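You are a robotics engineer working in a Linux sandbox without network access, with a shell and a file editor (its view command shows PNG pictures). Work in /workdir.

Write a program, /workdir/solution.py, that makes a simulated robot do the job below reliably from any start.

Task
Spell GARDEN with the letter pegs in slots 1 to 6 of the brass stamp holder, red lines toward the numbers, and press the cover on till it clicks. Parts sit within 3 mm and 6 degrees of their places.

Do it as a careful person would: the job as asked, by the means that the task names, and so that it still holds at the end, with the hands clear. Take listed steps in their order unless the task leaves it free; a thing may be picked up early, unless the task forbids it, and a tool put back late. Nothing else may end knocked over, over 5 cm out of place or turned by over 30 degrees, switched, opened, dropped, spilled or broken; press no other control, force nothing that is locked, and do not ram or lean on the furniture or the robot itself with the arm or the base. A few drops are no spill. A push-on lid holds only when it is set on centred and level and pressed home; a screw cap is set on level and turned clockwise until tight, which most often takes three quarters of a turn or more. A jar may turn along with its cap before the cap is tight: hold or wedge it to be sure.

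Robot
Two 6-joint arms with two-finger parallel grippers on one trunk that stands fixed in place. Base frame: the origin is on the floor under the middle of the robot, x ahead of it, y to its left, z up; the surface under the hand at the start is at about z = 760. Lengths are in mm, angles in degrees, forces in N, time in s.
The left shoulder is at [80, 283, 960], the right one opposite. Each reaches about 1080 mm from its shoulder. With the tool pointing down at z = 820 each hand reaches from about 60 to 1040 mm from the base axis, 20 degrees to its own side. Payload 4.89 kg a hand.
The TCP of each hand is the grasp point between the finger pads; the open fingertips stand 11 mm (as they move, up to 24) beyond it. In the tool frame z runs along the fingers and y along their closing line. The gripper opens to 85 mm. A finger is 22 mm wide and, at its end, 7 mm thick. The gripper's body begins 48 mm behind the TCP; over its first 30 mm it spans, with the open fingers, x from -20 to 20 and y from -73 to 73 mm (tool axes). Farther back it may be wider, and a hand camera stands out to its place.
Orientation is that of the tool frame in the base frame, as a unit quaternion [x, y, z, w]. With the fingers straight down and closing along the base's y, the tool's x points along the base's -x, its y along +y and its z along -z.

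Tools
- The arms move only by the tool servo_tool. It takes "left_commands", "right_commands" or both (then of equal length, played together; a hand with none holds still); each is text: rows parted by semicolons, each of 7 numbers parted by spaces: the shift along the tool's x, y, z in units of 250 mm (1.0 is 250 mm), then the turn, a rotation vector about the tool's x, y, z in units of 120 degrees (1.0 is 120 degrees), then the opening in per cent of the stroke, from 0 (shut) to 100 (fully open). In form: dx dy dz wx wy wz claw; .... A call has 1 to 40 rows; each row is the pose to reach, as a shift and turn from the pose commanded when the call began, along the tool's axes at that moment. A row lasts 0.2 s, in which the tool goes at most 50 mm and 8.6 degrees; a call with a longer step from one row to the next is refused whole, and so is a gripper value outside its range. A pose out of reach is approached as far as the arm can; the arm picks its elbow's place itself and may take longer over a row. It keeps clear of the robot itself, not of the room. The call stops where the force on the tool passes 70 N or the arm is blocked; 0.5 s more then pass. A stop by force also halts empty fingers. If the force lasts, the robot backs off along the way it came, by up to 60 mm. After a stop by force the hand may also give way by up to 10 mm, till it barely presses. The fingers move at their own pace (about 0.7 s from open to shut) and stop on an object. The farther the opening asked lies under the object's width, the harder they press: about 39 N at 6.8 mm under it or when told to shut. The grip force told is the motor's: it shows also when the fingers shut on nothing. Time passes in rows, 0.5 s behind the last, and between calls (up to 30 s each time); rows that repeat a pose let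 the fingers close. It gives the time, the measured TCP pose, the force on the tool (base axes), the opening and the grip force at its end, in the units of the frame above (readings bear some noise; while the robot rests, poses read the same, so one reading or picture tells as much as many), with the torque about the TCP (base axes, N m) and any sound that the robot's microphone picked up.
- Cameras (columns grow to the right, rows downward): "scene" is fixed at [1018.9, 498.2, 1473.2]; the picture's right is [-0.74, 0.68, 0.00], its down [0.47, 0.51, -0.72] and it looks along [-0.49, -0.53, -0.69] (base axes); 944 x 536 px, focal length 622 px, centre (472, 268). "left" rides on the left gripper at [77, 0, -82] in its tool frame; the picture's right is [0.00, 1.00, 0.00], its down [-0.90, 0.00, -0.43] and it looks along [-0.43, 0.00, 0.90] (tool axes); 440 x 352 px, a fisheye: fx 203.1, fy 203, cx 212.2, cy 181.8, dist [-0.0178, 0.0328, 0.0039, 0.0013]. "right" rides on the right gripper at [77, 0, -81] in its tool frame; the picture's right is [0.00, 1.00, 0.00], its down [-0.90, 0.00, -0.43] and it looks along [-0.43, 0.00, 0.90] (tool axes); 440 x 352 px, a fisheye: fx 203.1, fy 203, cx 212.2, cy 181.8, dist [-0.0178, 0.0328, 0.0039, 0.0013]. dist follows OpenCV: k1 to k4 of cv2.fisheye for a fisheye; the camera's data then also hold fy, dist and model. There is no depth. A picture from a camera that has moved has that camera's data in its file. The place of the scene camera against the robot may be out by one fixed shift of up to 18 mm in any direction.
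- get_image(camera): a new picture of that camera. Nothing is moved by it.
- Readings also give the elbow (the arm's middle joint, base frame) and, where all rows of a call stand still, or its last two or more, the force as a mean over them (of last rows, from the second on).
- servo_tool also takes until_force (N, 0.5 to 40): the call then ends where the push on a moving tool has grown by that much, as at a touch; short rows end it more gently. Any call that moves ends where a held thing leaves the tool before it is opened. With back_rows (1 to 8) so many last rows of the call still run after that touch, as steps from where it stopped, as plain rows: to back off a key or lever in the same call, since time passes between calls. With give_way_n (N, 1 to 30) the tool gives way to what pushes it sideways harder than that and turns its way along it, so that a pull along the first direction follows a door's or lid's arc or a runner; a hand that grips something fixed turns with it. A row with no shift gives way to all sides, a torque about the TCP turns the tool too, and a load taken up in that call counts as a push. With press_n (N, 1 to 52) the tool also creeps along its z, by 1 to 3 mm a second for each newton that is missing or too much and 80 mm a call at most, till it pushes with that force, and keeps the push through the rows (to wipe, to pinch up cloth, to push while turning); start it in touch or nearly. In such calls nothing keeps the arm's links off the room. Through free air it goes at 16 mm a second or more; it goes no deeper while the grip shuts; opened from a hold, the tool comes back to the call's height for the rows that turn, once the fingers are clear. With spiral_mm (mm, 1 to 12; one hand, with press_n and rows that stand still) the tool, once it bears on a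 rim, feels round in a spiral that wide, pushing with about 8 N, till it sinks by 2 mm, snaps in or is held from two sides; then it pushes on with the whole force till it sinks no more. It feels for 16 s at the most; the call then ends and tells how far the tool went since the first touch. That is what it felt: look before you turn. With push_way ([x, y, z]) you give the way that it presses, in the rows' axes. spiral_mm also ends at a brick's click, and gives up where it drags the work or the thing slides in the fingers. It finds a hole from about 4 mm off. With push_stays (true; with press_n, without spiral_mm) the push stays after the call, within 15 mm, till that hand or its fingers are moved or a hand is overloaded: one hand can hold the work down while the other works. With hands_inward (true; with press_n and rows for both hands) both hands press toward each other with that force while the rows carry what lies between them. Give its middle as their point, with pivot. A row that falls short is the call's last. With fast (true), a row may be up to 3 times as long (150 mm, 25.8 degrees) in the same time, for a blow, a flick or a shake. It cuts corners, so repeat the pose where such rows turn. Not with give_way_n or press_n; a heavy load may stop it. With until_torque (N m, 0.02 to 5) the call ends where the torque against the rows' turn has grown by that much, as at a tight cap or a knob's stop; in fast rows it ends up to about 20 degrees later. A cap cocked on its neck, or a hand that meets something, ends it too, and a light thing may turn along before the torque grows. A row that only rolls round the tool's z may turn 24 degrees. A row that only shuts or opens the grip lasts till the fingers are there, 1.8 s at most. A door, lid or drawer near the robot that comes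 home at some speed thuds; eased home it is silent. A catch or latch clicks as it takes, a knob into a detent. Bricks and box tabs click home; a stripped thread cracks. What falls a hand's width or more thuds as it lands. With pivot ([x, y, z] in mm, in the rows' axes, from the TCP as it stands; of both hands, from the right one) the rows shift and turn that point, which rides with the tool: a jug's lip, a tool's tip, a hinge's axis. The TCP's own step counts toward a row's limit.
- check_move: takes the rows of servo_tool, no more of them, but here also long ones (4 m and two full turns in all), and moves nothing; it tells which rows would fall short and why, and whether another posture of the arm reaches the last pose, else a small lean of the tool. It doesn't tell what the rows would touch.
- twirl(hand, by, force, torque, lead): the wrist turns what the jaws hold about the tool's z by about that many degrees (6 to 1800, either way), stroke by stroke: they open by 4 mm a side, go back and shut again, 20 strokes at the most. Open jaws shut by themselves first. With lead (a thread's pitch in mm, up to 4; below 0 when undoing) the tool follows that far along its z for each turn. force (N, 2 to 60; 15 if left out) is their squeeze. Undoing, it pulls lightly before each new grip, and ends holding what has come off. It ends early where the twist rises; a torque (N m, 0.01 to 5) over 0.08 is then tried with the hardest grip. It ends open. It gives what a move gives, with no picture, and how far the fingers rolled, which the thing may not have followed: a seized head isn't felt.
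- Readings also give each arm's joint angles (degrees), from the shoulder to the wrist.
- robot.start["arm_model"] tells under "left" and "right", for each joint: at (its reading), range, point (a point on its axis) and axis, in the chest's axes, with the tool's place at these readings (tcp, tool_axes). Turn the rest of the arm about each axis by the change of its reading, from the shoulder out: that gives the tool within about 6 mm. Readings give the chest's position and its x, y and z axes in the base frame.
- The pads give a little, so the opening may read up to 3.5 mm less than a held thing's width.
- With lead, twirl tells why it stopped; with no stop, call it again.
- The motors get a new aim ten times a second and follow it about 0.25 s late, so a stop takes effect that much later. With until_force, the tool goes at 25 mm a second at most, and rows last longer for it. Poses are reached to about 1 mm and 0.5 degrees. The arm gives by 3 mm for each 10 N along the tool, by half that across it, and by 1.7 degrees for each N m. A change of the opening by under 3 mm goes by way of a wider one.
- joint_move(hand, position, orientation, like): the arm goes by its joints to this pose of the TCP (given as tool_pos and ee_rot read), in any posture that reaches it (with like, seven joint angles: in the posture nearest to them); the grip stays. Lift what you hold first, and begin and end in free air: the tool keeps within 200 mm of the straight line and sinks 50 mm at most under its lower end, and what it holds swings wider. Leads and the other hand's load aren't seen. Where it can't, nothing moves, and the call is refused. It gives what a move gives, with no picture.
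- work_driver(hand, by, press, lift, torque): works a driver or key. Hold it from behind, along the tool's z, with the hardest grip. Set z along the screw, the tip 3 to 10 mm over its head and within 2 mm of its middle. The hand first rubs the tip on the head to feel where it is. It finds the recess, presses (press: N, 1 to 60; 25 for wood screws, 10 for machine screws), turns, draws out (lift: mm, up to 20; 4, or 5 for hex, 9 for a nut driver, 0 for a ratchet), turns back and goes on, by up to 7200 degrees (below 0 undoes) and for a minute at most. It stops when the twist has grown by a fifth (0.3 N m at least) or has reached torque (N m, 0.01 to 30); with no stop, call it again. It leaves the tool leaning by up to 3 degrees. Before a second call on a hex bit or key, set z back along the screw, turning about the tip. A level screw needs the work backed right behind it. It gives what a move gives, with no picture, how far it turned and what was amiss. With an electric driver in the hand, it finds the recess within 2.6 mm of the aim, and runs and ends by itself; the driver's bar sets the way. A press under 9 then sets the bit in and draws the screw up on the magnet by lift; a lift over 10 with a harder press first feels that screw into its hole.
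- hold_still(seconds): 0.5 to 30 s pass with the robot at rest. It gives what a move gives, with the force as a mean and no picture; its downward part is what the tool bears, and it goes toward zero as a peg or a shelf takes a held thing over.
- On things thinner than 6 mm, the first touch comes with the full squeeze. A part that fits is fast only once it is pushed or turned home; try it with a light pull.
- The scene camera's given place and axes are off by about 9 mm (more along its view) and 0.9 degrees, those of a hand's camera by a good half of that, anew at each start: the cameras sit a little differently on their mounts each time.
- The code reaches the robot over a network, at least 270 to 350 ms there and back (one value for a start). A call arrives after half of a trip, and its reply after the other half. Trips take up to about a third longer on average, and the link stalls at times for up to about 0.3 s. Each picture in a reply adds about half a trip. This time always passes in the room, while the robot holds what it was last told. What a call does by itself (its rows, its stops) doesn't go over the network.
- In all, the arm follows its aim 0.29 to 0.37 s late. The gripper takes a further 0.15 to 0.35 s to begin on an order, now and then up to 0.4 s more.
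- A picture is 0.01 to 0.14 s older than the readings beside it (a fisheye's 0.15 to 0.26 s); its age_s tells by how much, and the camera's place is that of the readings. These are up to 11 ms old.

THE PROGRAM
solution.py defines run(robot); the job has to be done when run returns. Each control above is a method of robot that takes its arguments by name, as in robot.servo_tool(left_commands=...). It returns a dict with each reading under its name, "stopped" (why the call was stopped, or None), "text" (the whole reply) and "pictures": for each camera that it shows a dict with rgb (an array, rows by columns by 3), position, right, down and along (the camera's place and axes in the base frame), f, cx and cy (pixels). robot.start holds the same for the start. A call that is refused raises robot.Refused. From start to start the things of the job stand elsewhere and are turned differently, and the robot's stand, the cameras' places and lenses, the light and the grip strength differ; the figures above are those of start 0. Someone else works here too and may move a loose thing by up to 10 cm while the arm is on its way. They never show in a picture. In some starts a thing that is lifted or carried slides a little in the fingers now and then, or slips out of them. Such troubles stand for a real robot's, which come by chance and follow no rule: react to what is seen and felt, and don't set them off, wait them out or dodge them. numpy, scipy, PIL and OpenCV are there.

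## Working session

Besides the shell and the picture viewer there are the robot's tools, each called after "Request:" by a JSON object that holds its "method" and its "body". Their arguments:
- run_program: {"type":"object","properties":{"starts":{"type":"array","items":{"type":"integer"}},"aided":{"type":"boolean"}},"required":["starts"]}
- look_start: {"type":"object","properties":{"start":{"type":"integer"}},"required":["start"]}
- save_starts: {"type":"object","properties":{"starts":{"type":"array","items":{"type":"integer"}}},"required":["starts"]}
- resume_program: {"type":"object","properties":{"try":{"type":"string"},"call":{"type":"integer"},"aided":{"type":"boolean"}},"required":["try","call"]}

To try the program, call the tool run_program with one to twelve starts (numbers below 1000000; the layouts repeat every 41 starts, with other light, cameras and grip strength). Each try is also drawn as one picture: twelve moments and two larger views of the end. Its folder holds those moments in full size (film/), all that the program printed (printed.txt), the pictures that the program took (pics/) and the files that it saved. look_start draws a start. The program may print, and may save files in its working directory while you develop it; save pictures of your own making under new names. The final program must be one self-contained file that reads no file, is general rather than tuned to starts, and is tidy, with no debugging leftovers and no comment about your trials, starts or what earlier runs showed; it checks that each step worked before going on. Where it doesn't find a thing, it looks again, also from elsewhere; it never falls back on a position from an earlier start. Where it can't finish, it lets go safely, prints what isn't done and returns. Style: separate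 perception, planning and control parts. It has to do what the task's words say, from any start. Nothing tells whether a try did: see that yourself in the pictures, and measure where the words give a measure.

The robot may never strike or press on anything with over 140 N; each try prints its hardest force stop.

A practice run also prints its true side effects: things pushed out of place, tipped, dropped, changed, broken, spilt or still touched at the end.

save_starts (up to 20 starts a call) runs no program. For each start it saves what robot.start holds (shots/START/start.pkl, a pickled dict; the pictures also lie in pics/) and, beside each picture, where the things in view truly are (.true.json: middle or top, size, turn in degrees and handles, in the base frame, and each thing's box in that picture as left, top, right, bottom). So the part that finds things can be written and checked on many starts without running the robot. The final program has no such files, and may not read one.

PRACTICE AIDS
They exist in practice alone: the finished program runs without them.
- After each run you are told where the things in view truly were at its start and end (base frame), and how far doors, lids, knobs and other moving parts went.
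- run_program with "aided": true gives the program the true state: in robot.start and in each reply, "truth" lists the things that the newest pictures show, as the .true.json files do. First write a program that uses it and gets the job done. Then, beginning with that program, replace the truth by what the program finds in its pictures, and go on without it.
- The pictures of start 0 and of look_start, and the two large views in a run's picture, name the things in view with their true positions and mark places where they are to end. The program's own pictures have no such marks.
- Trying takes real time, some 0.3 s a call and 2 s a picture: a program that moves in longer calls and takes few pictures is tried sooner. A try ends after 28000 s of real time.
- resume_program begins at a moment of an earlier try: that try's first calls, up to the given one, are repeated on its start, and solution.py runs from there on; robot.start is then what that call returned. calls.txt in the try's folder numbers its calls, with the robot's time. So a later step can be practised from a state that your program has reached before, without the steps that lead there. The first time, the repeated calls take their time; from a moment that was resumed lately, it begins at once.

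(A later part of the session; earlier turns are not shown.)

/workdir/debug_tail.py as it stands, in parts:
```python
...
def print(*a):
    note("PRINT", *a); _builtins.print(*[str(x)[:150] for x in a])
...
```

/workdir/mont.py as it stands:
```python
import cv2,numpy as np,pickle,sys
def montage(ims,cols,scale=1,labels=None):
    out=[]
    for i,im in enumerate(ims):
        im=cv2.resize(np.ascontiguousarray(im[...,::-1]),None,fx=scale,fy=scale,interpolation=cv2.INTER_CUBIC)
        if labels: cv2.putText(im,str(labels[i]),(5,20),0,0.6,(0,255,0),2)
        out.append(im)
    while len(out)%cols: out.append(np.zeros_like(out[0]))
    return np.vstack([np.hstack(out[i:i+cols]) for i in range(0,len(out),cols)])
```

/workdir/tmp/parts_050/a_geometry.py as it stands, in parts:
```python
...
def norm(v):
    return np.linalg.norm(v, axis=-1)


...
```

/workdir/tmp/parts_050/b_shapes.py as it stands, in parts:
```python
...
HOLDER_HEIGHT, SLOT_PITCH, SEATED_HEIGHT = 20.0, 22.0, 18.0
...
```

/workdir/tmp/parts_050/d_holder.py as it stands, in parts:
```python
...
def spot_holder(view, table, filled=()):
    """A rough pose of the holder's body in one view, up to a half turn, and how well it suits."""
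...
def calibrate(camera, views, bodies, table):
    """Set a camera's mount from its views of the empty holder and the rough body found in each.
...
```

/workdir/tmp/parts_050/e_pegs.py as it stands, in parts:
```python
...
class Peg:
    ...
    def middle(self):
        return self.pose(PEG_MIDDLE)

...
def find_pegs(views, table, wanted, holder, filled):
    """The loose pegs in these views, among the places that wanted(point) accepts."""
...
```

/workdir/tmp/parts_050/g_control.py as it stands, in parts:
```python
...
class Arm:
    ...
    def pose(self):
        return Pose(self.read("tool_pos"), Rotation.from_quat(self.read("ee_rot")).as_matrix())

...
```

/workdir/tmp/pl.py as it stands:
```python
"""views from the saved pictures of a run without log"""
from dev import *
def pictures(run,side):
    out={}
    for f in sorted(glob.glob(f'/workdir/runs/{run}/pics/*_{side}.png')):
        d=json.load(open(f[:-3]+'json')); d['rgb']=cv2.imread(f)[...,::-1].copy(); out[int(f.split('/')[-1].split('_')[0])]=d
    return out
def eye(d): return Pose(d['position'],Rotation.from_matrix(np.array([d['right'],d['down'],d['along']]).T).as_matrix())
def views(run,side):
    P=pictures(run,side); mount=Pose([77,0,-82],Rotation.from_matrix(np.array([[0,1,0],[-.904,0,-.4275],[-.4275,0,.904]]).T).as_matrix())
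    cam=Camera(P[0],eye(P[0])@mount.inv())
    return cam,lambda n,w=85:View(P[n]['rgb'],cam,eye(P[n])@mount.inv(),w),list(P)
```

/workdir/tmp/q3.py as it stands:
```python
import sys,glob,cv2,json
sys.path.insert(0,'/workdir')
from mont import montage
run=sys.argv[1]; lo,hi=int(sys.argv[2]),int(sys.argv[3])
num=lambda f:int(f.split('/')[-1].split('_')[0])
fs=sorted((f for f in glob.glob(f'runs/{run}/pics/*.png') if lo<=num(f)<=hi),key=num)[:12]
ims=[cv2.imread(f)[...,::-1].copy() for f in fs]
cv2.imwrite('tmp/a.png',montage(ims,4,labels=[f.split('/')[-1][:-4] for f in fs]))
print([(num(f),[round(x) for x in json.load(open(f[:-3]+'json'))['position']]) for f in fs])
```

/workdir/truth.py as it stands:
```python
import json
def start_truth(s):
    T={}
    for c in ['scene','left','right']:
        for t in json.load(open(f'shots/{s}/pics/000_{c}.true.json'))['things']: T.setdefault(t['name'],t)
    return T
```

```bash
cd /workdir; cat parts/f_planning* parts/g_control*
```

```text
# ======================================================================================
# Planning: what is known, paths, reach, grips
# ======================================================================================

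SAFE_HEIGHT = 60.0     # nothing in the working area stands higher above the table
TRAVEL_HEIGHT = 122.0  # at this height of the TCP the hand and its load clear all that
FULL_OPENING = 85.0


class Scene:
    """What is known of the table and the things on it."""

    def __init__(self):
        self.table, self.holder, self.cover = NOMINAL_TABLE, None, None
        self.filled, self.pegs, self.spots = (), [], []
        self.spare_homes = {}

    def seat(self, slot):
        return self.holder @ seat(slot)

    def peg(self, letter):
        return max((peg for peg in self.pegs if peg.letter == letter), key=lambda peg: peg.likeness, default=None)

    def set_pegs(self, pegs):
        """Each letter exists once: of two pegs that seem to bear it, the upright or better read one keeps it."""
        self.pegs, known = pegs, {WORD[slot] for slot in self.filled}
        for peg in sorted(pegs, key=lambda peg: (not peg.upright, -peg.likeness)):
            peg.letter = None if peg.letter in known else peg.letter
            known.add(peg.letter)

    def solids(self, *without):
        """All things on the table but the given ones."""
        solid = sum((PEG.at(seat(slot)) for slot in self.filled), HOLDER).at(self.holder)
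        if self.cover and self.cover not in without:
            solid += COVER.at(self.cover)
        return sum((peg.solid for peg in self.pegs if peg not in without), solid)

    def even_under(self, solid):
        """Is the ground even all along a thing, from the one to the other of its last two boxes?"""
        points = np.linspace(*solid.centres[-2:], 9)
        return norm((points[:, None] - self.spots)[..., :2]).min(1).max() < 15

    def shortfall(self, solid):
        """How much higher a solid has to be to pass over everything."""
        return max(0.0, self.table + SAFE_HEIGHT - solid.corners[..., 2].min())


def tool_turn(yaw, tilt=0.0):
    """The tool pointing down, turned by yaw; a positive tilt raises its camera."""
    return rot_z(yaw) @ rot([0, tilt, 0]) @ DOWN


def lean_and_yaw(R):
    """A tool's orientation as its lean from the vertical (a rotation vector) and its yaw."""
    axis = np.cross(-UP, R[:, 2])
    lean = unit(axis) * np.degrees(np.arctan2(norm(axis), -R[2, 2]))
    return lean, Pose(R=rot(-lean) @ R @ DOWN).yaw


def line(a, b, step, long_way=False):
    """Tool poses from a to b, each within one row's reach of the one before."""
    (lean_a, yaw_a), (lean_b, yaw_b) = lean_and_yaw(a.R), lean_and_yaw(b.R)
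    spin = wrap(yaw_b - yaw_a)
    spin -= 360.0 * np.sign(spin) * long_way
    count = int(np.ceil(max(norm(b.p - a.p) / step, (abs(spin) + norm(lean_b - lean_a)) / 8.3, 1)))
    return [Pose(a.p + t * (b.p - a.p), rot(lean_a + t * (lean_b - lean_a)) @ tool_turn(yaw_a + t * spin))
            for t in np.arange(1, count + 1) / count]


class Kinematics:
    """The joints of one arm, from the robot's own model."""

    def __init__(self, start, side):
        model = start["arm_model"][side]
        chest = Pose(start["chest position"], np.transpose(start["chest axes"]))
        self.used = [i for i, (low, high) in enumerate(model["range"]) if high > low]
        self.zero = np.array(model["at"])[self.used]
        self.low, self.high = np.array(model["range"])[self.used].T
        self.points = chest(np.array(model["point"])[self.used])
        self.axes = unit(np.array(model["axis"])[self.used] @ chest.R.T)
        self.tool = chest @ Pose(model["tcp"], np.transpose(model["tool_axes"]))
        self.base = self.points[0]

    def forward(self, q):
        link, points, axes = Pose(), [], []
        for point, axis, angle in zip(self.points, self.axes, q - self.zero):
            points.append(link(point))
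            axes.append(link.R @ axis)
            R = rot(axis * angle)
            link = link @ Pose(point - R @ point, R)
        return link @ self.tool, np.array(points), np.array(axes)

    def solve(self, goal, q):
        """Joint angles near q that put the tool at the goal, or None."""
        for _ in range(20):
            tool, points, axes = self.forward(q)
            error = np.r_[goal.p - tool.p, 300.0 * np.radians(turn_of(goal.R @ tool.R.T))]
            if norm(error) < 0.5:
                return q
            J = np.hstack([np.cross(axes, tool.p - points), 300.0 * axes]).T
            step = np.degrees(np.linalg.solve(J.T @ J + 25.0 * np.eye(len(q)), J.T @ error))
            q = q + step / max(1.0, np.abs(step).max() / 20.0)
        return None

    def within_limits(self, q, margin):
        return q is not None and np.all(q > self.low + margin) and np.all(q < self.high - margin)

    def reaches(self, goal, table):
        """Can the tool take this pose with travel to spare in each joint and the wrist above the things?"""
        q = self.zero.copy()
        q[0] += self.axes[0, 2] * wrap(heading(goal.p - self.base) - heading(self.tool.p - self.base))
        q[-1] += self.axes[-1, 2] * wrap(lean_and_yaw(goal.R)[1] - lean_and_yaw(self.forward(q)[0].R)[1])
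        q = self.solve(goal, q)
        if q is None:
            return False
        q[-1] = wrap(q[-1])
        return self.within_limits(q, 9.0) and self.forward(q)[1][3:5, 2].min() > table + SAFE_HEIGHT + 65

    def follow(self, poses, q):
        for pose in poses:
            q = self.solve(pose, q)
            if not self.within_limits(q, 1.0):
                return None
        return q

    def route(self, pose, q, legs):
        """Poses along legs (end, step), turning the way round that the wrist allows; None if it can't."""
        poses = []
        for end, step in legs:
            ways = ((way, self.follow(way, q)) for way in (line(pose, end, step, long) for long in (False, True)))
            way, q = next((option for option in ways if option[1] is not None), (None, None))
            if way is None:
                return None
            poses, pose = poses + way + [end], end
        return poses


@dataclass(eq=False)
class Grip:
    """A way to hold a thing: the tool's pose in the thing's frame, and the width between the pads."""
    solid: Boxes
    tool: Pose
    width: float
    cost: float = 0.0


@dataclass
class Pickup:
    """A grip that one arm can take on a thing where it lies, coming in with this opening."""
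    side: str
    grip: Grip
    opening: float
    cost: float


def head_grip(turn, tilt, depth, offset=0.0, cost=0.0):
    """A grip on a peg's head, with the fingertips depth beyond its middle and offset along its x."""
    R, width = tool_turn(turn, tilt), HEAD_SIZE[turn % 180 == 0]
    return Grip(PEG, Pose([offset, 0, -HEAD_LENGTH / 2] + R[:, 2] * (depth - fingertip(width)), R), width, cost)


def end_grip(roll, side, depth, offset):
    """A grip on both ends of a peg, with the fingertips depth beyond its axis and offset across it."""
    R = rot_z(roll) @ rot([90 * side, 0, 0])
    return Grip(PEG, Pose(PEG_MIDDLE + R @ [offset, 0, depth - fingertip(PEG_LENGTH)], R), PEG_LENGTH,
                2.0 + abs(offset) / 6 - depth / 6)


def cover_grip(turn, tilt, depth, part=KNOB, radius=KNOB_RADIUS, cost=0.0):
    """A grip on a round part of the cover, with the fingertips depth beyond its middle."""
    R, width = tool_turn(turn, tilt), 2 * radius
    return Grip(COVER, Pose(part + R[:, 2] * (depth - fingertip(width)), R), width, cost)


def free_side(slot, filled):
    """The way along the row, +1 or -1, that leads off a seated neighbour; 0 if there is none."""
    return (slot - 1 in filled) - (slot + 1 in filled)


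def setting_grips(slot, filled):
    """Grips to set a peg with: fingers beside the row, off a seated neighbour, camera over the empty slots."""
    offset = 2.0 * free_side(slot, filled)
    return [head_grip(180, 0, 2, offset), head_grip(0, 0, 2, offset, cost=1.0)]


PLAIN_GRIPS = [head_grip(turn, 0, 2) for turn in range(0, 360, 90)]
TURNING_GRIPS = [head_grip(turn, tilt, depth, cost=-depth / 6) for turn in range(0, 360, 90)
                 for tilt in range(-165, 181, 15) for depth in (0, -3)]
END_GRIPS = [end_grip(roll, side, depth, offset) for roll in range(0, 360, 30) for side in (-1, 1)
             for depth in (0, -3) for offset in (0, -7, 7)]
KNOB_GRIPS = [cover_grip(turn, 0, 9.5) for turn in (90, 270)]
TILTED_KNOB_GRIPS = [cover_grip(turn, tilt, 6) for turn in (90, 270) for tilt in (*range(-90, 91, 15), -66, 66)]
FOOT_GRIPS = [cover_grip(turn, tilt, 7, foot, FOOT_RADIUS, cost=2.0) for foot in FEET for turn in (90, 270)
              for tilt in (-120, -105, -90, 90, 105, 120)]
RELEASE_LEANS = {0: 0, 90: 1, 105: 1}  # lean at which a thing may be let go: the quarter turns it then lacks


def quarter_turns(R):
    """How many quarter turns a thing with this attitude lacks to stand upright."""
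    return 0 if R[2, 2] > 0.985 else 1 if R[2, 2] > -0.6 else 2


def resting(solid, R, spot):
    """The pose in which a solid with this attitude rests with its middle over the spot."""
    corners = solid.at(Pose(R=R)).corners.reshape(-1, 3)
    return Pose(spot - np.r_[corners.mean(0)[:2], corners[:, 2].min()], R)


class Planner:
    """Chooses arms, grips and places for what the scene holds."""

    def __init__(self, scene, kinematics):
        self.scene, self.kinematics, self.failed = scene, kinematics, []

    def reaches(self, side, tool):
        """Can the arm take this pose, and the one above it from which it travels?"""
        above = tool.at_height(max(tool.p[2], self.scene.table + TRAVEL_HEIGHT))
        return all(self.kinematics[side].reaches(pose, self.scene.table) for pose in (above, tool))

    def approach(self, tool, opening):
        """The tool drawn back along its fingers until the hand is above everything."""
        back = self.scene.shortfall(hand(opening).at(tool)) / -tool.R[2, 2]
        return tool @ Pose([0, 0, -max(back, 25.0)])

    def room(self, tool, opening, obstacles=NOTHING):
        """The hand's clearance in this pose and on its way in; all but the fingers keep well off the table."""
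        heights = hand(opening).at(tool).corners[..., 2].min(1) - self.scene.table
        room = min(heights[:4].min(), heights[4:].min() - 17)
        for back in (0, 12, 30, 55):
            solid = hand(opening).at(tool @ Pose([0, 0, -back]))
            room = min(room, solid[:4].gap(obstacles), solid[4:].gap(obstacles) - 4)
        return room

    def pickups(self, pose, grips, obstacles, least_room):
        """The ways to pick up a thing, the best first."""
        found = []
        for grip in grips:
            tool = pose @ grip.tool
            lean = norm(lean_and_yaw(tool.R)[0])
            if lean > 55 or abs(tool.R[2, 1]) > 0.45:
                continue
            room, opening = max((min(self.room(tool, grip.width + play, obstacles), play / 2), grip.width + play)
                                for play in (7, 12))
            if room < least_room:
                continue
            tried = sum(is_at(tool, other, 12, 20) for other in self.failed)
            cost = grip.cost + lean / 40 + 0.6 * (6 - room) + 4 * tried
            found += [Pickup(side, grip, opening, cost + norm(tool.p - arm.base) / 300)
                      for side, arm in self.kinematics.items()
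                      if self.reaches(side, tool) and self.reaches(side, self.approach(tool, opening))]
        return sorted(found, key=lambda pickup: pickup.cost)

    def delivery(self, pose, grips, goal, obstacles, least_room=2.0):
        """A pickup with which the thing can go straight to its goal, or None."""
        return next((pickup for pickup in self.pickups(pose, grips, obstacles, least_room)
                     if self.reaches(pickup.side, goal @ pickup.grip.tool)), None)

    def releases(self, grip, lacking):
        """Tilts of the tool at which a thing in this grip can be let go to lack so many quarter turns."""
        for tilt in sorted(range(-45, 61, 15), key=abs):
            R = tool_turn(0, tilt) @ grip.tool.R.T
            lean = np.degrees(np.arccos(np.clip(R[2, 2], -1, 1)))
            if RELEASE_LEANS.get(15 * round(lean / 15)) == lacking and np.abs(R[2]).max() > 0.95:
                if self.room(resting(grip.solid, R, self.scene.table * UP) @ grip.tool, grip.width + 10) > 3:
                    yield tilt

    def places(self, side, grip, tilt, tool, obstacles):
        """Poses in which an arm can put down what it holds, the handiest from this tool pose first."""
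        yaw = lean_and_yaw(tool.R)[1]
        middle = np.mean([arm.base for arm in self.kinematics.values()], 0)

        def effort(spot):
            return norm(spot - tool.p) / 250 + norm(spot - middle) / 150 + max(0.0, 600 - spot[0]) / 40

        taken = []
        for spot in sorted(self.scene.spots, key=effort):
            free = Boxes.spanning((-1, 1, -1, 1, 0, 30)).at(Pose(spot)).gap(obstacles, 45.0) >= 45
            if free and len(taken) < 14 and all(norm(spot - other) > 50 for other in taken):
                taken.append(spot)
        poses = [resting(grip.solid, tool_turn(yaw + spin, tilt) @ grip.tool.R.T, spot)
                 for spot in taken for spin in sorted(range(-150, 181, 30), key=abs)]
        for pose in sorted(poses, key=lambda pose: not self.scene.even_under(grip.solid.at(pose))):
            there, solid = pose @ grip.tool, grip.solid.at(pose)
            if (np.abs(solid.corners[..., 0] - 640).max() < 120 and solid.gap(obstacles) > 12
                    and self.room(there, grip.width + 10, obstacles) > 3
                    and self.reaches(side, there) and self.reaches(side, self.approach(there, grip.width + 10))):
                yield pose

    def refuges(self, side, grip, tool):
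        """Poses in which to put down something that can't be brought to its goal."""
        tilt = next(itertools.chain(self.releases(grip, 0), self.releases(grip, 1)), 0)
        return self.places(side, grip, tilt, tool, self.scene.solids())

    def workable(self, pose, grips, goal, obstacles):
        """Could a peg let go in this pose be brought to its goal, or else be stood up, with the next grip?"""
        if quarter_turns(pose.R) == 0:
            return self.delivery(pose, grips, goal, obstacles)
        axis = unit(np.cross(UP, pose.R[:, 2]))
        flat = resting(PEG, rot(axis * np.degrees(np.arcsin(pose.R[2, 2]))) @ pose.R,
                       np.r_[pose(PEG_MIDDLE)[:2], self.scene.table])
        return self.pickups(flat, self.standing_grips[PEG], obstacles, 3.0)

    @cached_property
    def standing_grips(self):
        """For a peg and for the cover: the grips from which it can be let go upright."""
        return {grips[0].solid: [grip for grip in grips if list(self.releases(grip, 0))]
                for grips in (TURNING_GRIPS, TILTED_KNOB_GRIPS)}

    def relay(self, pose, pickups, lacking, obstacles, suits):
        """One of these pickups, and places that suit to put the thing down from it; None if there is none."""
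        ways = [(pickup, tilt) for pickup in pickups for tilt in self.releases(pickup.grip, lacking)]
        for pickup, tilt in sorted(ways, key=lambda way: way[0].cost + abs(way[1]) / 60)[:6]:
            places = filter(suits, self.places(pickup.side, pickup.grip, tilt, pose @ pickup.grip.tool, obstacles))
            first = next(places, None)
            if first:
                return pickup, itertools.chain([first], places)
        return None

    def regrip(self, peg, grips, goal):
        """A relay that brings a peg nearer to a goal that asks for these grips."""
        obstacles = self.scene.solids(peg)
        for least_room in (2.5, 0.5, -2.0):
            pickups = self.pickups(peg.pose, TURNING_GRIPS + END_GRIPS, obstacles, least_room)
            for lacking in range(min(quarter_turns(peg.pose.R), 1) + 1):
                plan = self.relay(peg.pose, pickups, lacking, obstacles,
                                  lambda pose: self.workable(pose, grips, goal, obstacles))
                if plan:
                    return plan
        return None

    def cover_delivery(self, cover):
        """A pickup with which a cover in this pose can go straight on, and its place on the holder; or None."""
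        holder, obstacles = self.scene.holder, self.scene.solids(self.scene.cover)
        turns = sorted((0, 180), key=lambda turn: abs(wrap(holder.yaw + turn - cover.yaw)))
        for place in (Pose(PLATE_HEIGHT * UP, rot_z(turn)) for turn in turns if cover.R[2, 2] > 0.95):
            pickup = self.delivery(cover, KNOB_GRIPS, holder @ place, obstacles, -1.0)
            if pickup:
                return pickup, place
        return None

    def cover_relay(self):
        """A relay that stands the cover where it can be put on from, or else lays it where it can be stood up."""
        cover, obstacles = self.scene.cover, self.scene.solids(self.scene.cover)
        pickups = self.pickups(cover, TILTED_KNOB_GRIPS + FOOT_GRIPS, obstacles, -1.0)

        def lies_handy(pose):
            return pose.R[2, 2] < -0.1 and self.pickups(pose, self.standing_grips[COVER], obstacles, 0.5)

        return (self.relay(cover, pickups, 0, obstacles, self.cover_delivery)
                or self.relay(cover, pickups, 1, obstacles, lies_handy))

    def viewpoint(self, side, mount, target, distance, yaw, tilt):
        """A tool pose from which the camera looks at the target, drawn in to where the arm reaches."""
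        R = tool_turn(yaw, tilt)
        tool = Pose(target - R @ mount([0, -0.15 * distance, 0.99 * distance]), R)
        tool = tool.shifted(self.scene.shortfall(hand(FULL_OPENING).at(tool)) * UP)
        inward = unit((self.kinematics[side].base - tool.p) * [1, 1, 0])
        return next((pose for pose in (tool.shifted(inward * pull) for pull in range(0, 130, 15))
                     if self.reaches(side, pose)), None)


# ======================================================================================
# Control
# ======================================================================================

class Trouble(Exception):
    """A step did not come out as planned; place is where things may lie otherwise than known."""

    def __init__(self, message, place=None):
        super().__init__(message)
        self.place = place


class Arm:
    """One arm. aim is the pose last commanded, to which the rows of the next call refer."""

    def __init__(self, robot, side):
        self.robot, self.side, self.reading = robot, side, robot.start
        self.kinematics = Kinematics(robot.start, side)
        self.camera = Camera(robot.start["pictures"][side], self.pose)
        self.aim, self.opening, self.grip = self.pose, FULL_OPENING, None
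        self.clicked, self.losses = False, []

    def read(self, name):
        return self.reading[f"{self.side}_{name}"]

    @property
    def pose(self):
        return Pose(self.read("tool_pos"), Rotation.from_quat(self.read("ee_rot")).as_matrix())

    def play(self, poses, **options):
        """Run one call through these poses; True if it was stopped."""
        steps = [self.aim.inv() @ pose for pose in poses]
        rows = [np.r_[step.p / 250, turn_of(step.R) / 120, 100 * self.opening / FULL_OPENING] for step in steps]
        text = "; ".join(" ".join(f"{value:.7f}" for value in row) for row in rows)
        try:
            self.reading = self.robot.servo_tool(**{f"{self.side}_commands": text}, **options)
        except self.robot.Refused as refusal:
            raise Trouble(f"the {self.side} arm refused a move: {refusal}") from refusal
        sounds = [text for text in self.reading["text"].splitlines() if text.startswith("heard")]
        self.clicked |= any("snap" in sound or "click" in sound for sound in sounds)
        stopped = bool(self.reading["stopped"])
        self.aim = self.pose if stopped or norm(self.pose.p - poses[-1].p) > 15 else poses[-1]
        if self.grip and self.read("grip_width") < self.grip.width - 6:
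            self.losses.append(self.pose.p)
            self.open(self.grip.width)
            raise Trouble(f"the {self.side} hand lost what it held", self.pose.p)
        return stopped

    def travel(self, goal, height):
        """Go to a pose in free air by way of this height."""
        start = self.aim
        height = 0.0 if is_at(start, goal, 12, 6) else height
        legs = [(start.at_height(max(height, start.p[2])), 14.0), (goal.at_height(max(height, goal.p[2])), 45.0),
                (goal, 25.0)]
        legs = [leg for leg, before in zip(legs, [start, legs[0][0], legs[1][0]]) if max(leg[0].apart(before)) > 0.01]
        poses = self.kinematics.route(start, np.array(self.read("joint angles"))[self.kinematics.used], legs)
        if poses is None:
            raise Trouble(f"the {self.side} arm has no way to {goal.p.round()}")
        poses.append(goal)
        for first in range(0, len(poses), 21):
            if self.play(poses[first:first + 21]):
                raise Trouble(f"the {self.side} arm was stopped: {self.reading['stopped']}")
        if not is_at(self.pose, goal, 12, 4):
            raise Trouble(f"the {self.side} arm fell short of {goal.p.round()}")
        self.trim(0.4 + 0.4 * ramp(norm(goal.p - start.p), 50, 300))

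    def trim(self, share):
        """Rows are relative, so that small errors add up: draw the aim toward the measured pose."""
        self.aim = self.aim.nudged(share * np.r_[self.pose.p - self.aim.p, 0.5 * turn_of(self.pose.R @ self.aim.R.T)])

    def feel(self, legs, force):
        """Go slowly along legs (end, step) until the push grows by force; True at such a touch."""
        poses = [self.aim]
        for end, step in legs:
            poses += line(poses[-1], end, step)
        touched = self.play(poses[1:], until_force=force)
        if touched:
            way = unit(poses[-1].p - poses[-2].p)
            on_line = poses[-1].shifted(way * ((self.pose.p - poses[-1].p) @ way))
            self.aim = on_line if norm(on_line.p - self.pose.p) < 4 else self.pose
        elif norm(np.array(self.read("contact_force"))) < 2.5:
            self.trim(0.5)
        return touched

    def search(self, force, width):
        """Press along the fingers and feel round in a spiral until what is held sinks in."""
        self.play([self.aim] * 3, press_n=force, spiral_mm=width)
        self.aim = self.pose

    def open(self, opening):
        self.grip, self.opening = None, opening
        self.play([self.aim])

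    def close_on(self, grip, tool):
        """Shut the fingers on a thing for this grip, which asks for the given tool pose; False if none is there."""
        self.open(grip.width - 12)
        width = self.read("grip_width")
        if width > grip.width - 6:
            along_pads = (tool.inv() @ self.pose).p * [1, 0, 1]
            self.grip = Grip(grip.solid, grip.tool @ Pose(along_pads), width)
        return self.grip is not None

    def photograph(self):
        picture = self.robot.get_image(camera=self.side)["pictures"][self.side]
        return View(picture["rgb"], self.camera, self.pose, self.read("grip_width"))
```

View /workdir/runs/051_start3020/film.png

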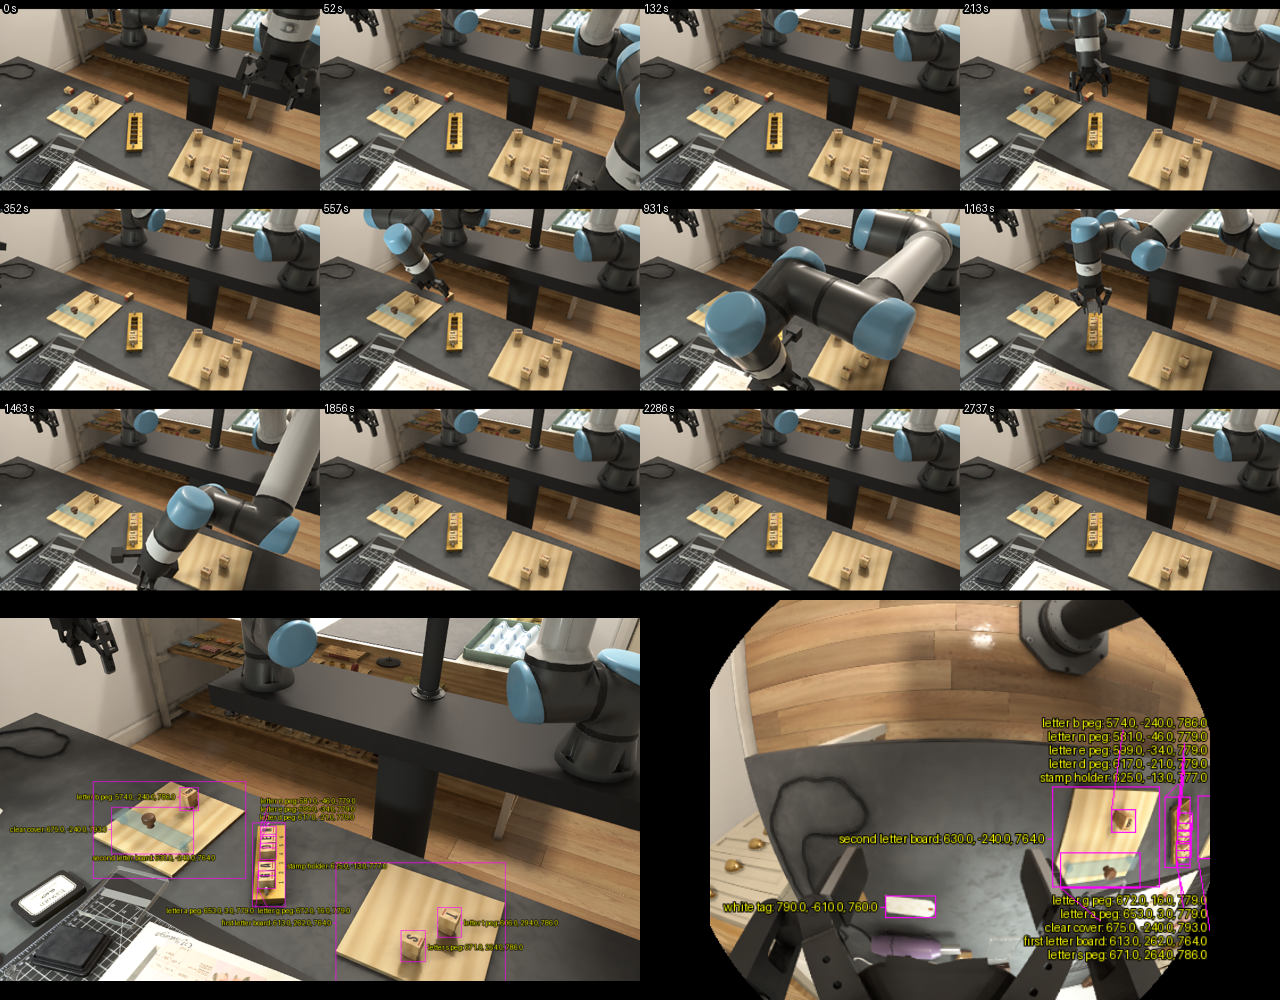

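```bash
cd /workdir; ls runs/051_start3020/pics | head -90 | tr '\n' ' '; PYTHONPATH=.:tmp:$PYTHONPATH python tmp/q3.py 051_start3020 86 121
```

```text
000_left.json 000_left.png 000_right.json 000_right.png 000_scene.json 000_scene.png 004_left.json 004_left.png 006_left.json 006_left.png 009_left.json 009_left.png 011_left.json 011_left.png 014_left.json 014_left.png 016_left.json 016_left.png 019_left.json 019_left.png 023_left.json 023_left.png 026_left.json 026_left.png 028_left.json 028_left.png 031_left.json 031_left.png 033_left.json 033_left.png 036_left.json 036_left.png 038_left.json 038_left.png 042_right.json 042_right.png 045_right.json 045_right.png 047_right.json 047_right.png 050_right.json 050_right.png 052_right.json 052_right.png 055_right.json 055_right.png 059_right.json 059_right.png 062_right.json 062_right.png 064_right.json 064_right.png 067_right.json 067_right.png 069_right.json 069_right.png 073_left.json 073_left.png 078_left.json 078_left.png 081_left.json 081_left.png 087_left.json 087_left.png 092_right.json 092_right.png 098_right.json 098_right.png 1001_left.json 1001_left.png 1004_right.json 1004_right.png 1006_right.json 1006_right.png 1008_right.json 1008_right.png 100_right.json 100_right.png 1010_right.json 1010_right.png 1013_left.json 1013_left.png 1015_left.json 1015_left.png 1017_left.json 1017_left.png 1019_left.json 1019_left.png 1021_left.json 1021_left.png [(87, [608, -26, 926]), (92, [730, 179, 924]), (98, [588, -39, 951]), (100, [589, -41, 915]), (106, [588, -40, 925]), (110, [712, -4, 928]), (115, [608, -23, 941]), (117, [648, 70, 927]), (120, [411, -92, 911])]
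```

View /workdir/tmp/a.png

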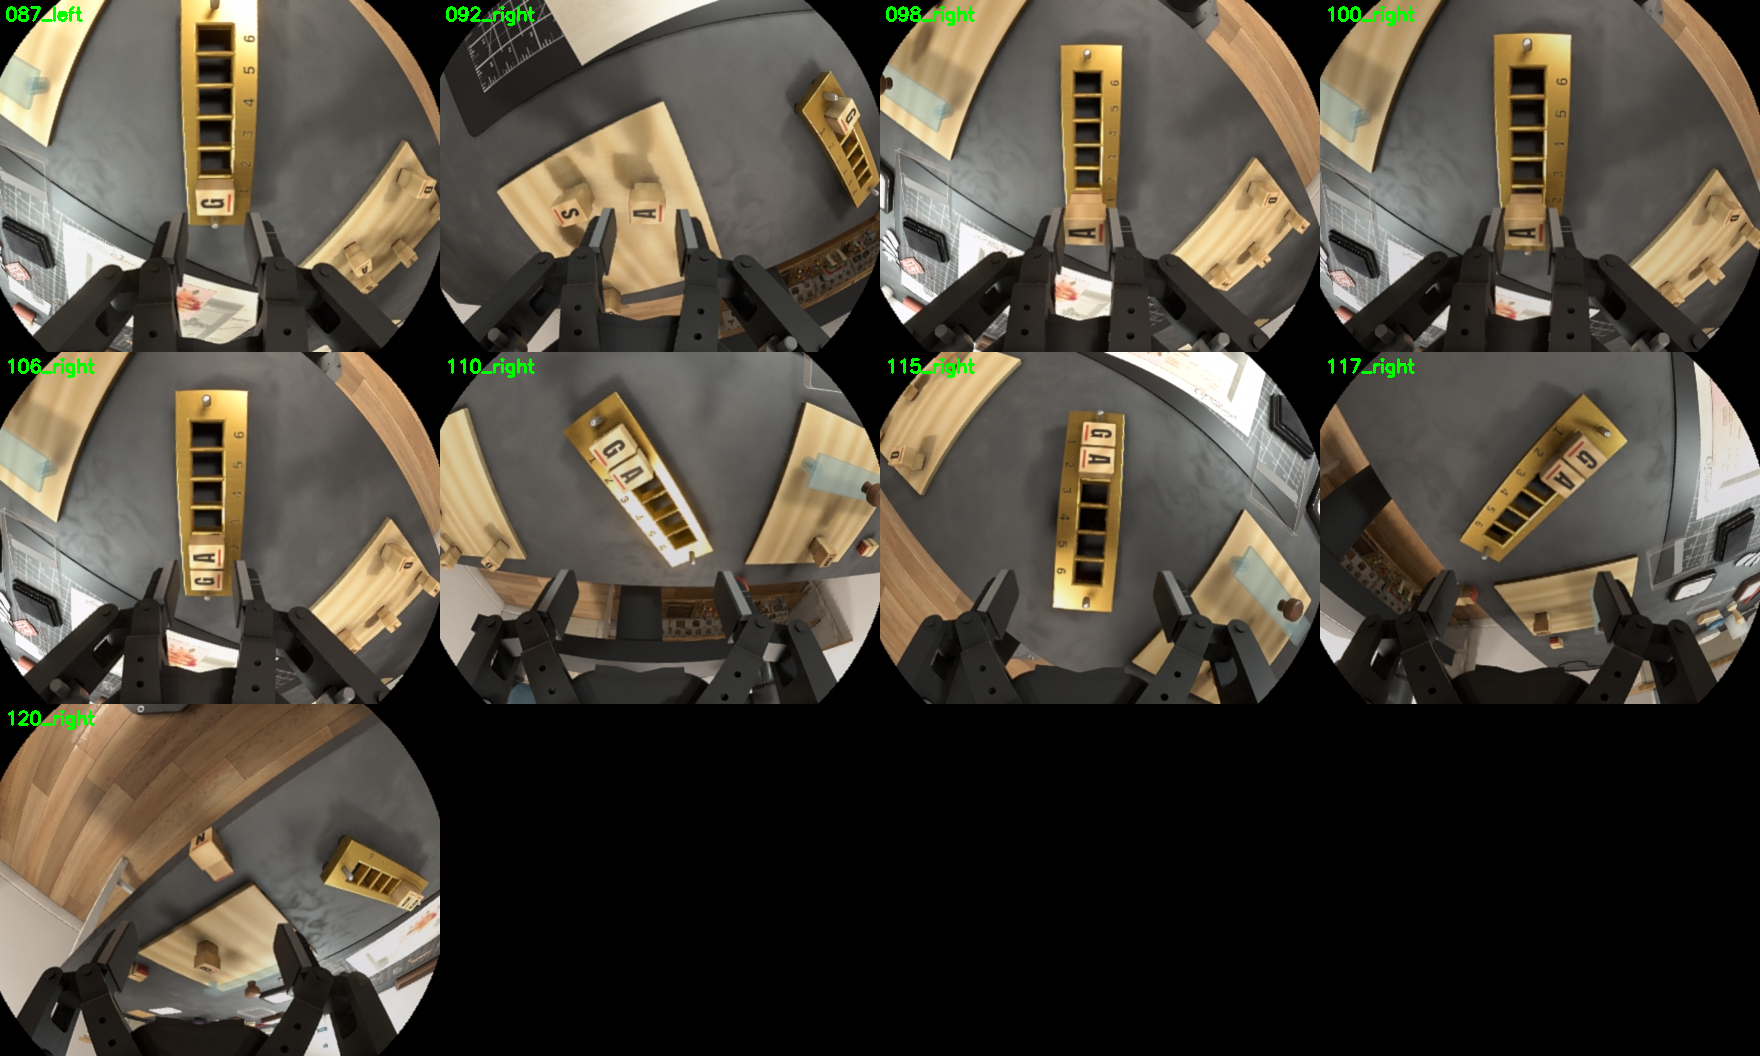

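```bash
cd /workdir; PYTHONPATH=.:tmp:$PYTHONPATH python tmp/q3.py 051_start3020 121 175
```

```text
[(122, [500, -153, 940]), (124, [406, -191, 910]), (127, [530, -477, 904]), (129, [571, -377, 940]), (131, [629, -461, 906]), (136, [857, 670, 920]), (138, [892, 570, 918]), (142, [580, -549, 880]), (150, [501, -410, 1002]), (152, [621, -349, 1001]), (154, [502, -289, 1003]), (158, [622, -18, 1012])]
```

View /workdir/tmp/a.png

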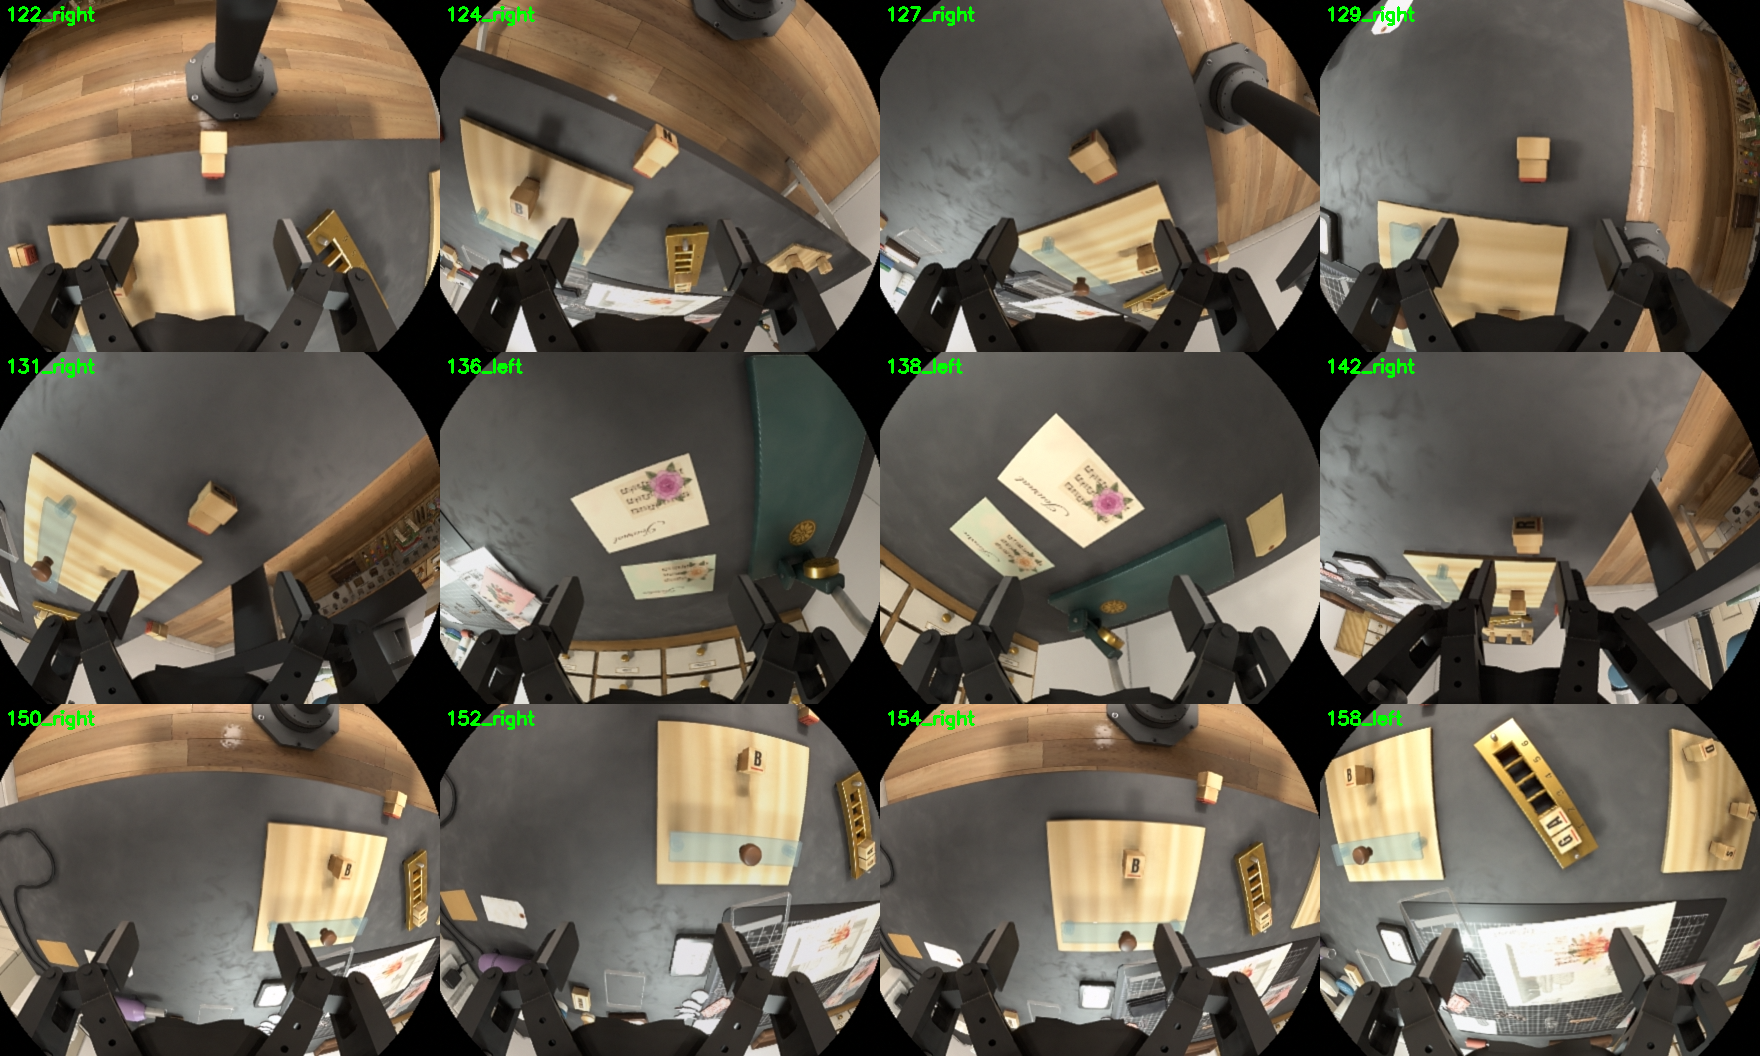

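```bash
cd /workdir; cat > tmp/q5.py <<'EOF'
from pl import *
import pickle
cam,V,ns=views('051_start3013','left')
vs=[V(n) for n in (6,9,11,14,16,19,22)]
bodies=[spot_holder(v,760)[0] for v in vs]
holder,share=calibrate(cam,vs,bodies,760); print(holder.p,holder.yaw,share)
table=holder.p[2]-HOLDER_HEIGHT
print([n for n in ns if 225<n<330])
mid=np.array([587,155,778.])
for group in ((237,239,241),(244,247,249)):
    views_=[V(n) for n in group]
    pegs=find_pegs(views_,table,lambda p:norm((p-mid)[:2])<100,holder,())
    for p in pegs: print(group,p.letter,p.middle.round(),'%.2f %.2f'%(p.likeness,p.evidence),p.pose.R[:,2].round(2))
EOF
PYTHONPATH=.:tmp:$PYTHONPATH python tmp/q5.py; cat dev.py; PYTHONPATH=.:tmp:$PYTHONPATH python tmp/q3.py 051_start3013 236 275
```

```text
[702.87 -75.87 779.13] -89.38680350699103 0.9848484848484849
[226, 228, 230, 237, 239, 241, 244, 247, 249, 260, 262, 264, 266, 268, 270, 287, 289, 291, 293, 295, 297, 300, 302, 304, 306, 308, 310]
(237, 239, 241) S [662. 143. 786.] 0.96 1.33 [0. 0. 1.]
(237, 239, 241) T [603. 184. 785.] 0.96 0.86 [0. 0. 1.]
(237, 239, 241) None [588. 155. 776.] 0.00 1.35 [ 0.42  0.9  -0.14]
(244, 247, 249) S [662. 143. 786.] 0.98 1.55 [0. 0. 1.]
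(244, 247, 249) T [603. 183. 786.] 0.99 1.25 [0. 0. 1.]
(244, 247, 249) D [605. 250. 786.] 0.98 1.87 [0. 0. 1.]
"""offline helpers: load the parts, load logs"""
import sys,pickle,glob,json,time,os
from mont import montage
from truth import start_truth
SRC=''.join(open(f).read() for f in sorted(glob.glob('/workdir/parts/[a-y]_*.py')))
open('/workdir/tmp/allparts.py','w').write(SRC)
sys.path.insert(0,'/workdir/tmp')
from allparts import *
np.set_printoptions(precision=2,suppress=True,linewidth=170)
def u8(a): return np.clip(a,0,255).astype(np.uint8)
def load_old(run):
    L=pickle.load(open(f'runs/{run}/log.pkl','rb')); cams={}; V=[]
    for l in L:
        if l['side']=='scene': continue
        if l['side'] not in cams: cams[l['side']]=Camera(l['pic'],Pose(*l['pose']))
        v=View(l['pic']['rgb'],cams[l['side']],Pose(*l['pose']),min(85,l.get('width',85))); v.tag=l['tag']; v.side=l['side']; v.truth=l.get('truth'); V.append(v)
    return V,cams
E12=[(i,j) for i in range(8) for j in range(i) if bin(i^j).count('1')==1]
def crop(v,p,half,k):
    c=np.round(v.project(np.array(p,float))).astype(int); org=c-half
    M=np.array([[k,0,-org[0]*k+(k-1)/2],[0,k,-org[1]*k+(k-1)/2]],float)
    return cv2.warpAffine(u8(v.rgb),M,(int(2*half*k),int(2*half*k)),flags=cv2.INTER_CUBIC),org
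def whole(v,k=1): return cv2.resize(u8(v.rgb),None,fx=k,fy=k,interpolation=cv2.INTER_CUBIC)
def dots(im,uv,k,org=(0,0),col=(0,255,0),r=1):
    for q in uv: cv2.circle(im,tuple((((q-org+.5)*k-.5)*16).astype(int)),r*16,col,-1,cv2.LINE_AA,4)
def draw(im,v,B,k,org=(0,0),col=(0,255,0)):
    for c in B.corners:
        for i,j in E12:
            uv=v.project(c[i]+np.linspace(0,1,8)[:,None]*(c[j]-c[i]))
            cv2.polylines(im,[(((uv-org+.5)*k-.5)*16).astype(np.int32)],False,col,1,cv2.LINE_AA,4)
def load_cal(run):
    V,cams=load_old(run); s=int(run.split('start')[1]); M=pickle.load(open('tmp/mounts2.pkl','rb'))
    for side in cams:
        if (s,side) in M: cams[side].mount=Pose(*M[s,side])
    return V,cams
def flat(v,pose,w,h,res):
    u=(np.arange(int(w*res))+.5)/res-w/2; t=-((np.arange(int(h*res))+.5)/res-h/2)
    P=pose.p+u[None,:,None]*pose.R[:,0]+t[:,None,None]*pose.R[:,1]
    m=v.project(P).astype(np.float32)
    return cv2.remap(v.rgb,m[...,0],m[...,1],cv2.INTER_CUBIC)
def top_pose(t): return Pose(t['centre'],rot_z(t['yaw'])).at_height(t['foot_top_z'][1])
def load(run):
    L=pickle.load(open(f'/workdir/runs/{run}/log.pkl','rb')); V=[]; cams={}
    for n,l in enumerate(L['views']):
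        key=(l['side'],l['mount'][0].tobytes())
        if key not in cams: cams[key]=Camera(L['start']['pictures'][l['side']],Pose(L['start'][l['side']+'_tool_pos'],Rotation.from_quat(L['start'][l['side']+'_ee_rot']).as_matrix())); cams[key].mount=Pose(*l['mount'])
        v=View(l['pic']['rgb'],cams[key],Pose(*l['pose']),l['width']); v.n=n; v.width=l['width']; v.tag=l['tag']; v.side=l['side']; v.t=l['t']; v.filled=l['filled']
        v.truth={t['name']:t for t in l['truth'] or []}; v.holder=l['holder'] and Pose(*l['holder']); v.grip=l['grip'] and Pose(*l['grip']); V.append(v)
    return V
def held_letter(v):
    p=(v.tool@v.grip.inv())(PEG_MIDDLE); c=[(norm(p-t['centre']),k[7].upper(),t) for k,t in v.truth.items() if 'peg' in k]
    return min(c,key=lambda c:c[0]) if c else (99,None,None)
def true_holder(V,v):
    """holder pose from the truth of the nearest view that has it (rounded to 1 mm and 1 degree)"""
    t=min((w for w in V if 'stamp holder' in w.truth),key=lambda w:abs(w.n-v.n-0.1*0)).truth['stamp holder']
    return Pose([t['centre'][0],t['centre'][1],t['foot_top_z'][0]+20],rot_z(t['yaw']))@Pose([0,3,0])
def show(ims,cols,labels=None): cv2.imwrite('/workdir/tmp/a.png',montage(ims,cols,labels=labels))
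def load_best(run):
    V=load(run); M=pickle.load(open('/workdir/tmp/best_mounts.pkl','rb'))
    for v in V:
        if (run,v.side) in M: v.camera.mount=Pose(*M[run,v.side])
    return V
def runs_of(args): return [r.split('/')[-1] for p in args for r in sorted(glob.glob(f'/workdir/runs/{p}*')) if os.path.exists(r+'/log.pkl')]
[(237, [512, -5, 1001]), (239, [631, 57, 1001]), (241, [511, 116, 1001]), (244, [661, 193, 914]), (247, [581, 131, 941]), (249, [576, 237, 913]), (252, [644, -100, 927]), (254, [701, -10, 941]), (256, [746, -106, 929]), (260, [644, -19, 956]), (262, [505, 154, 954]), (264, [795, 150, 952])]
```

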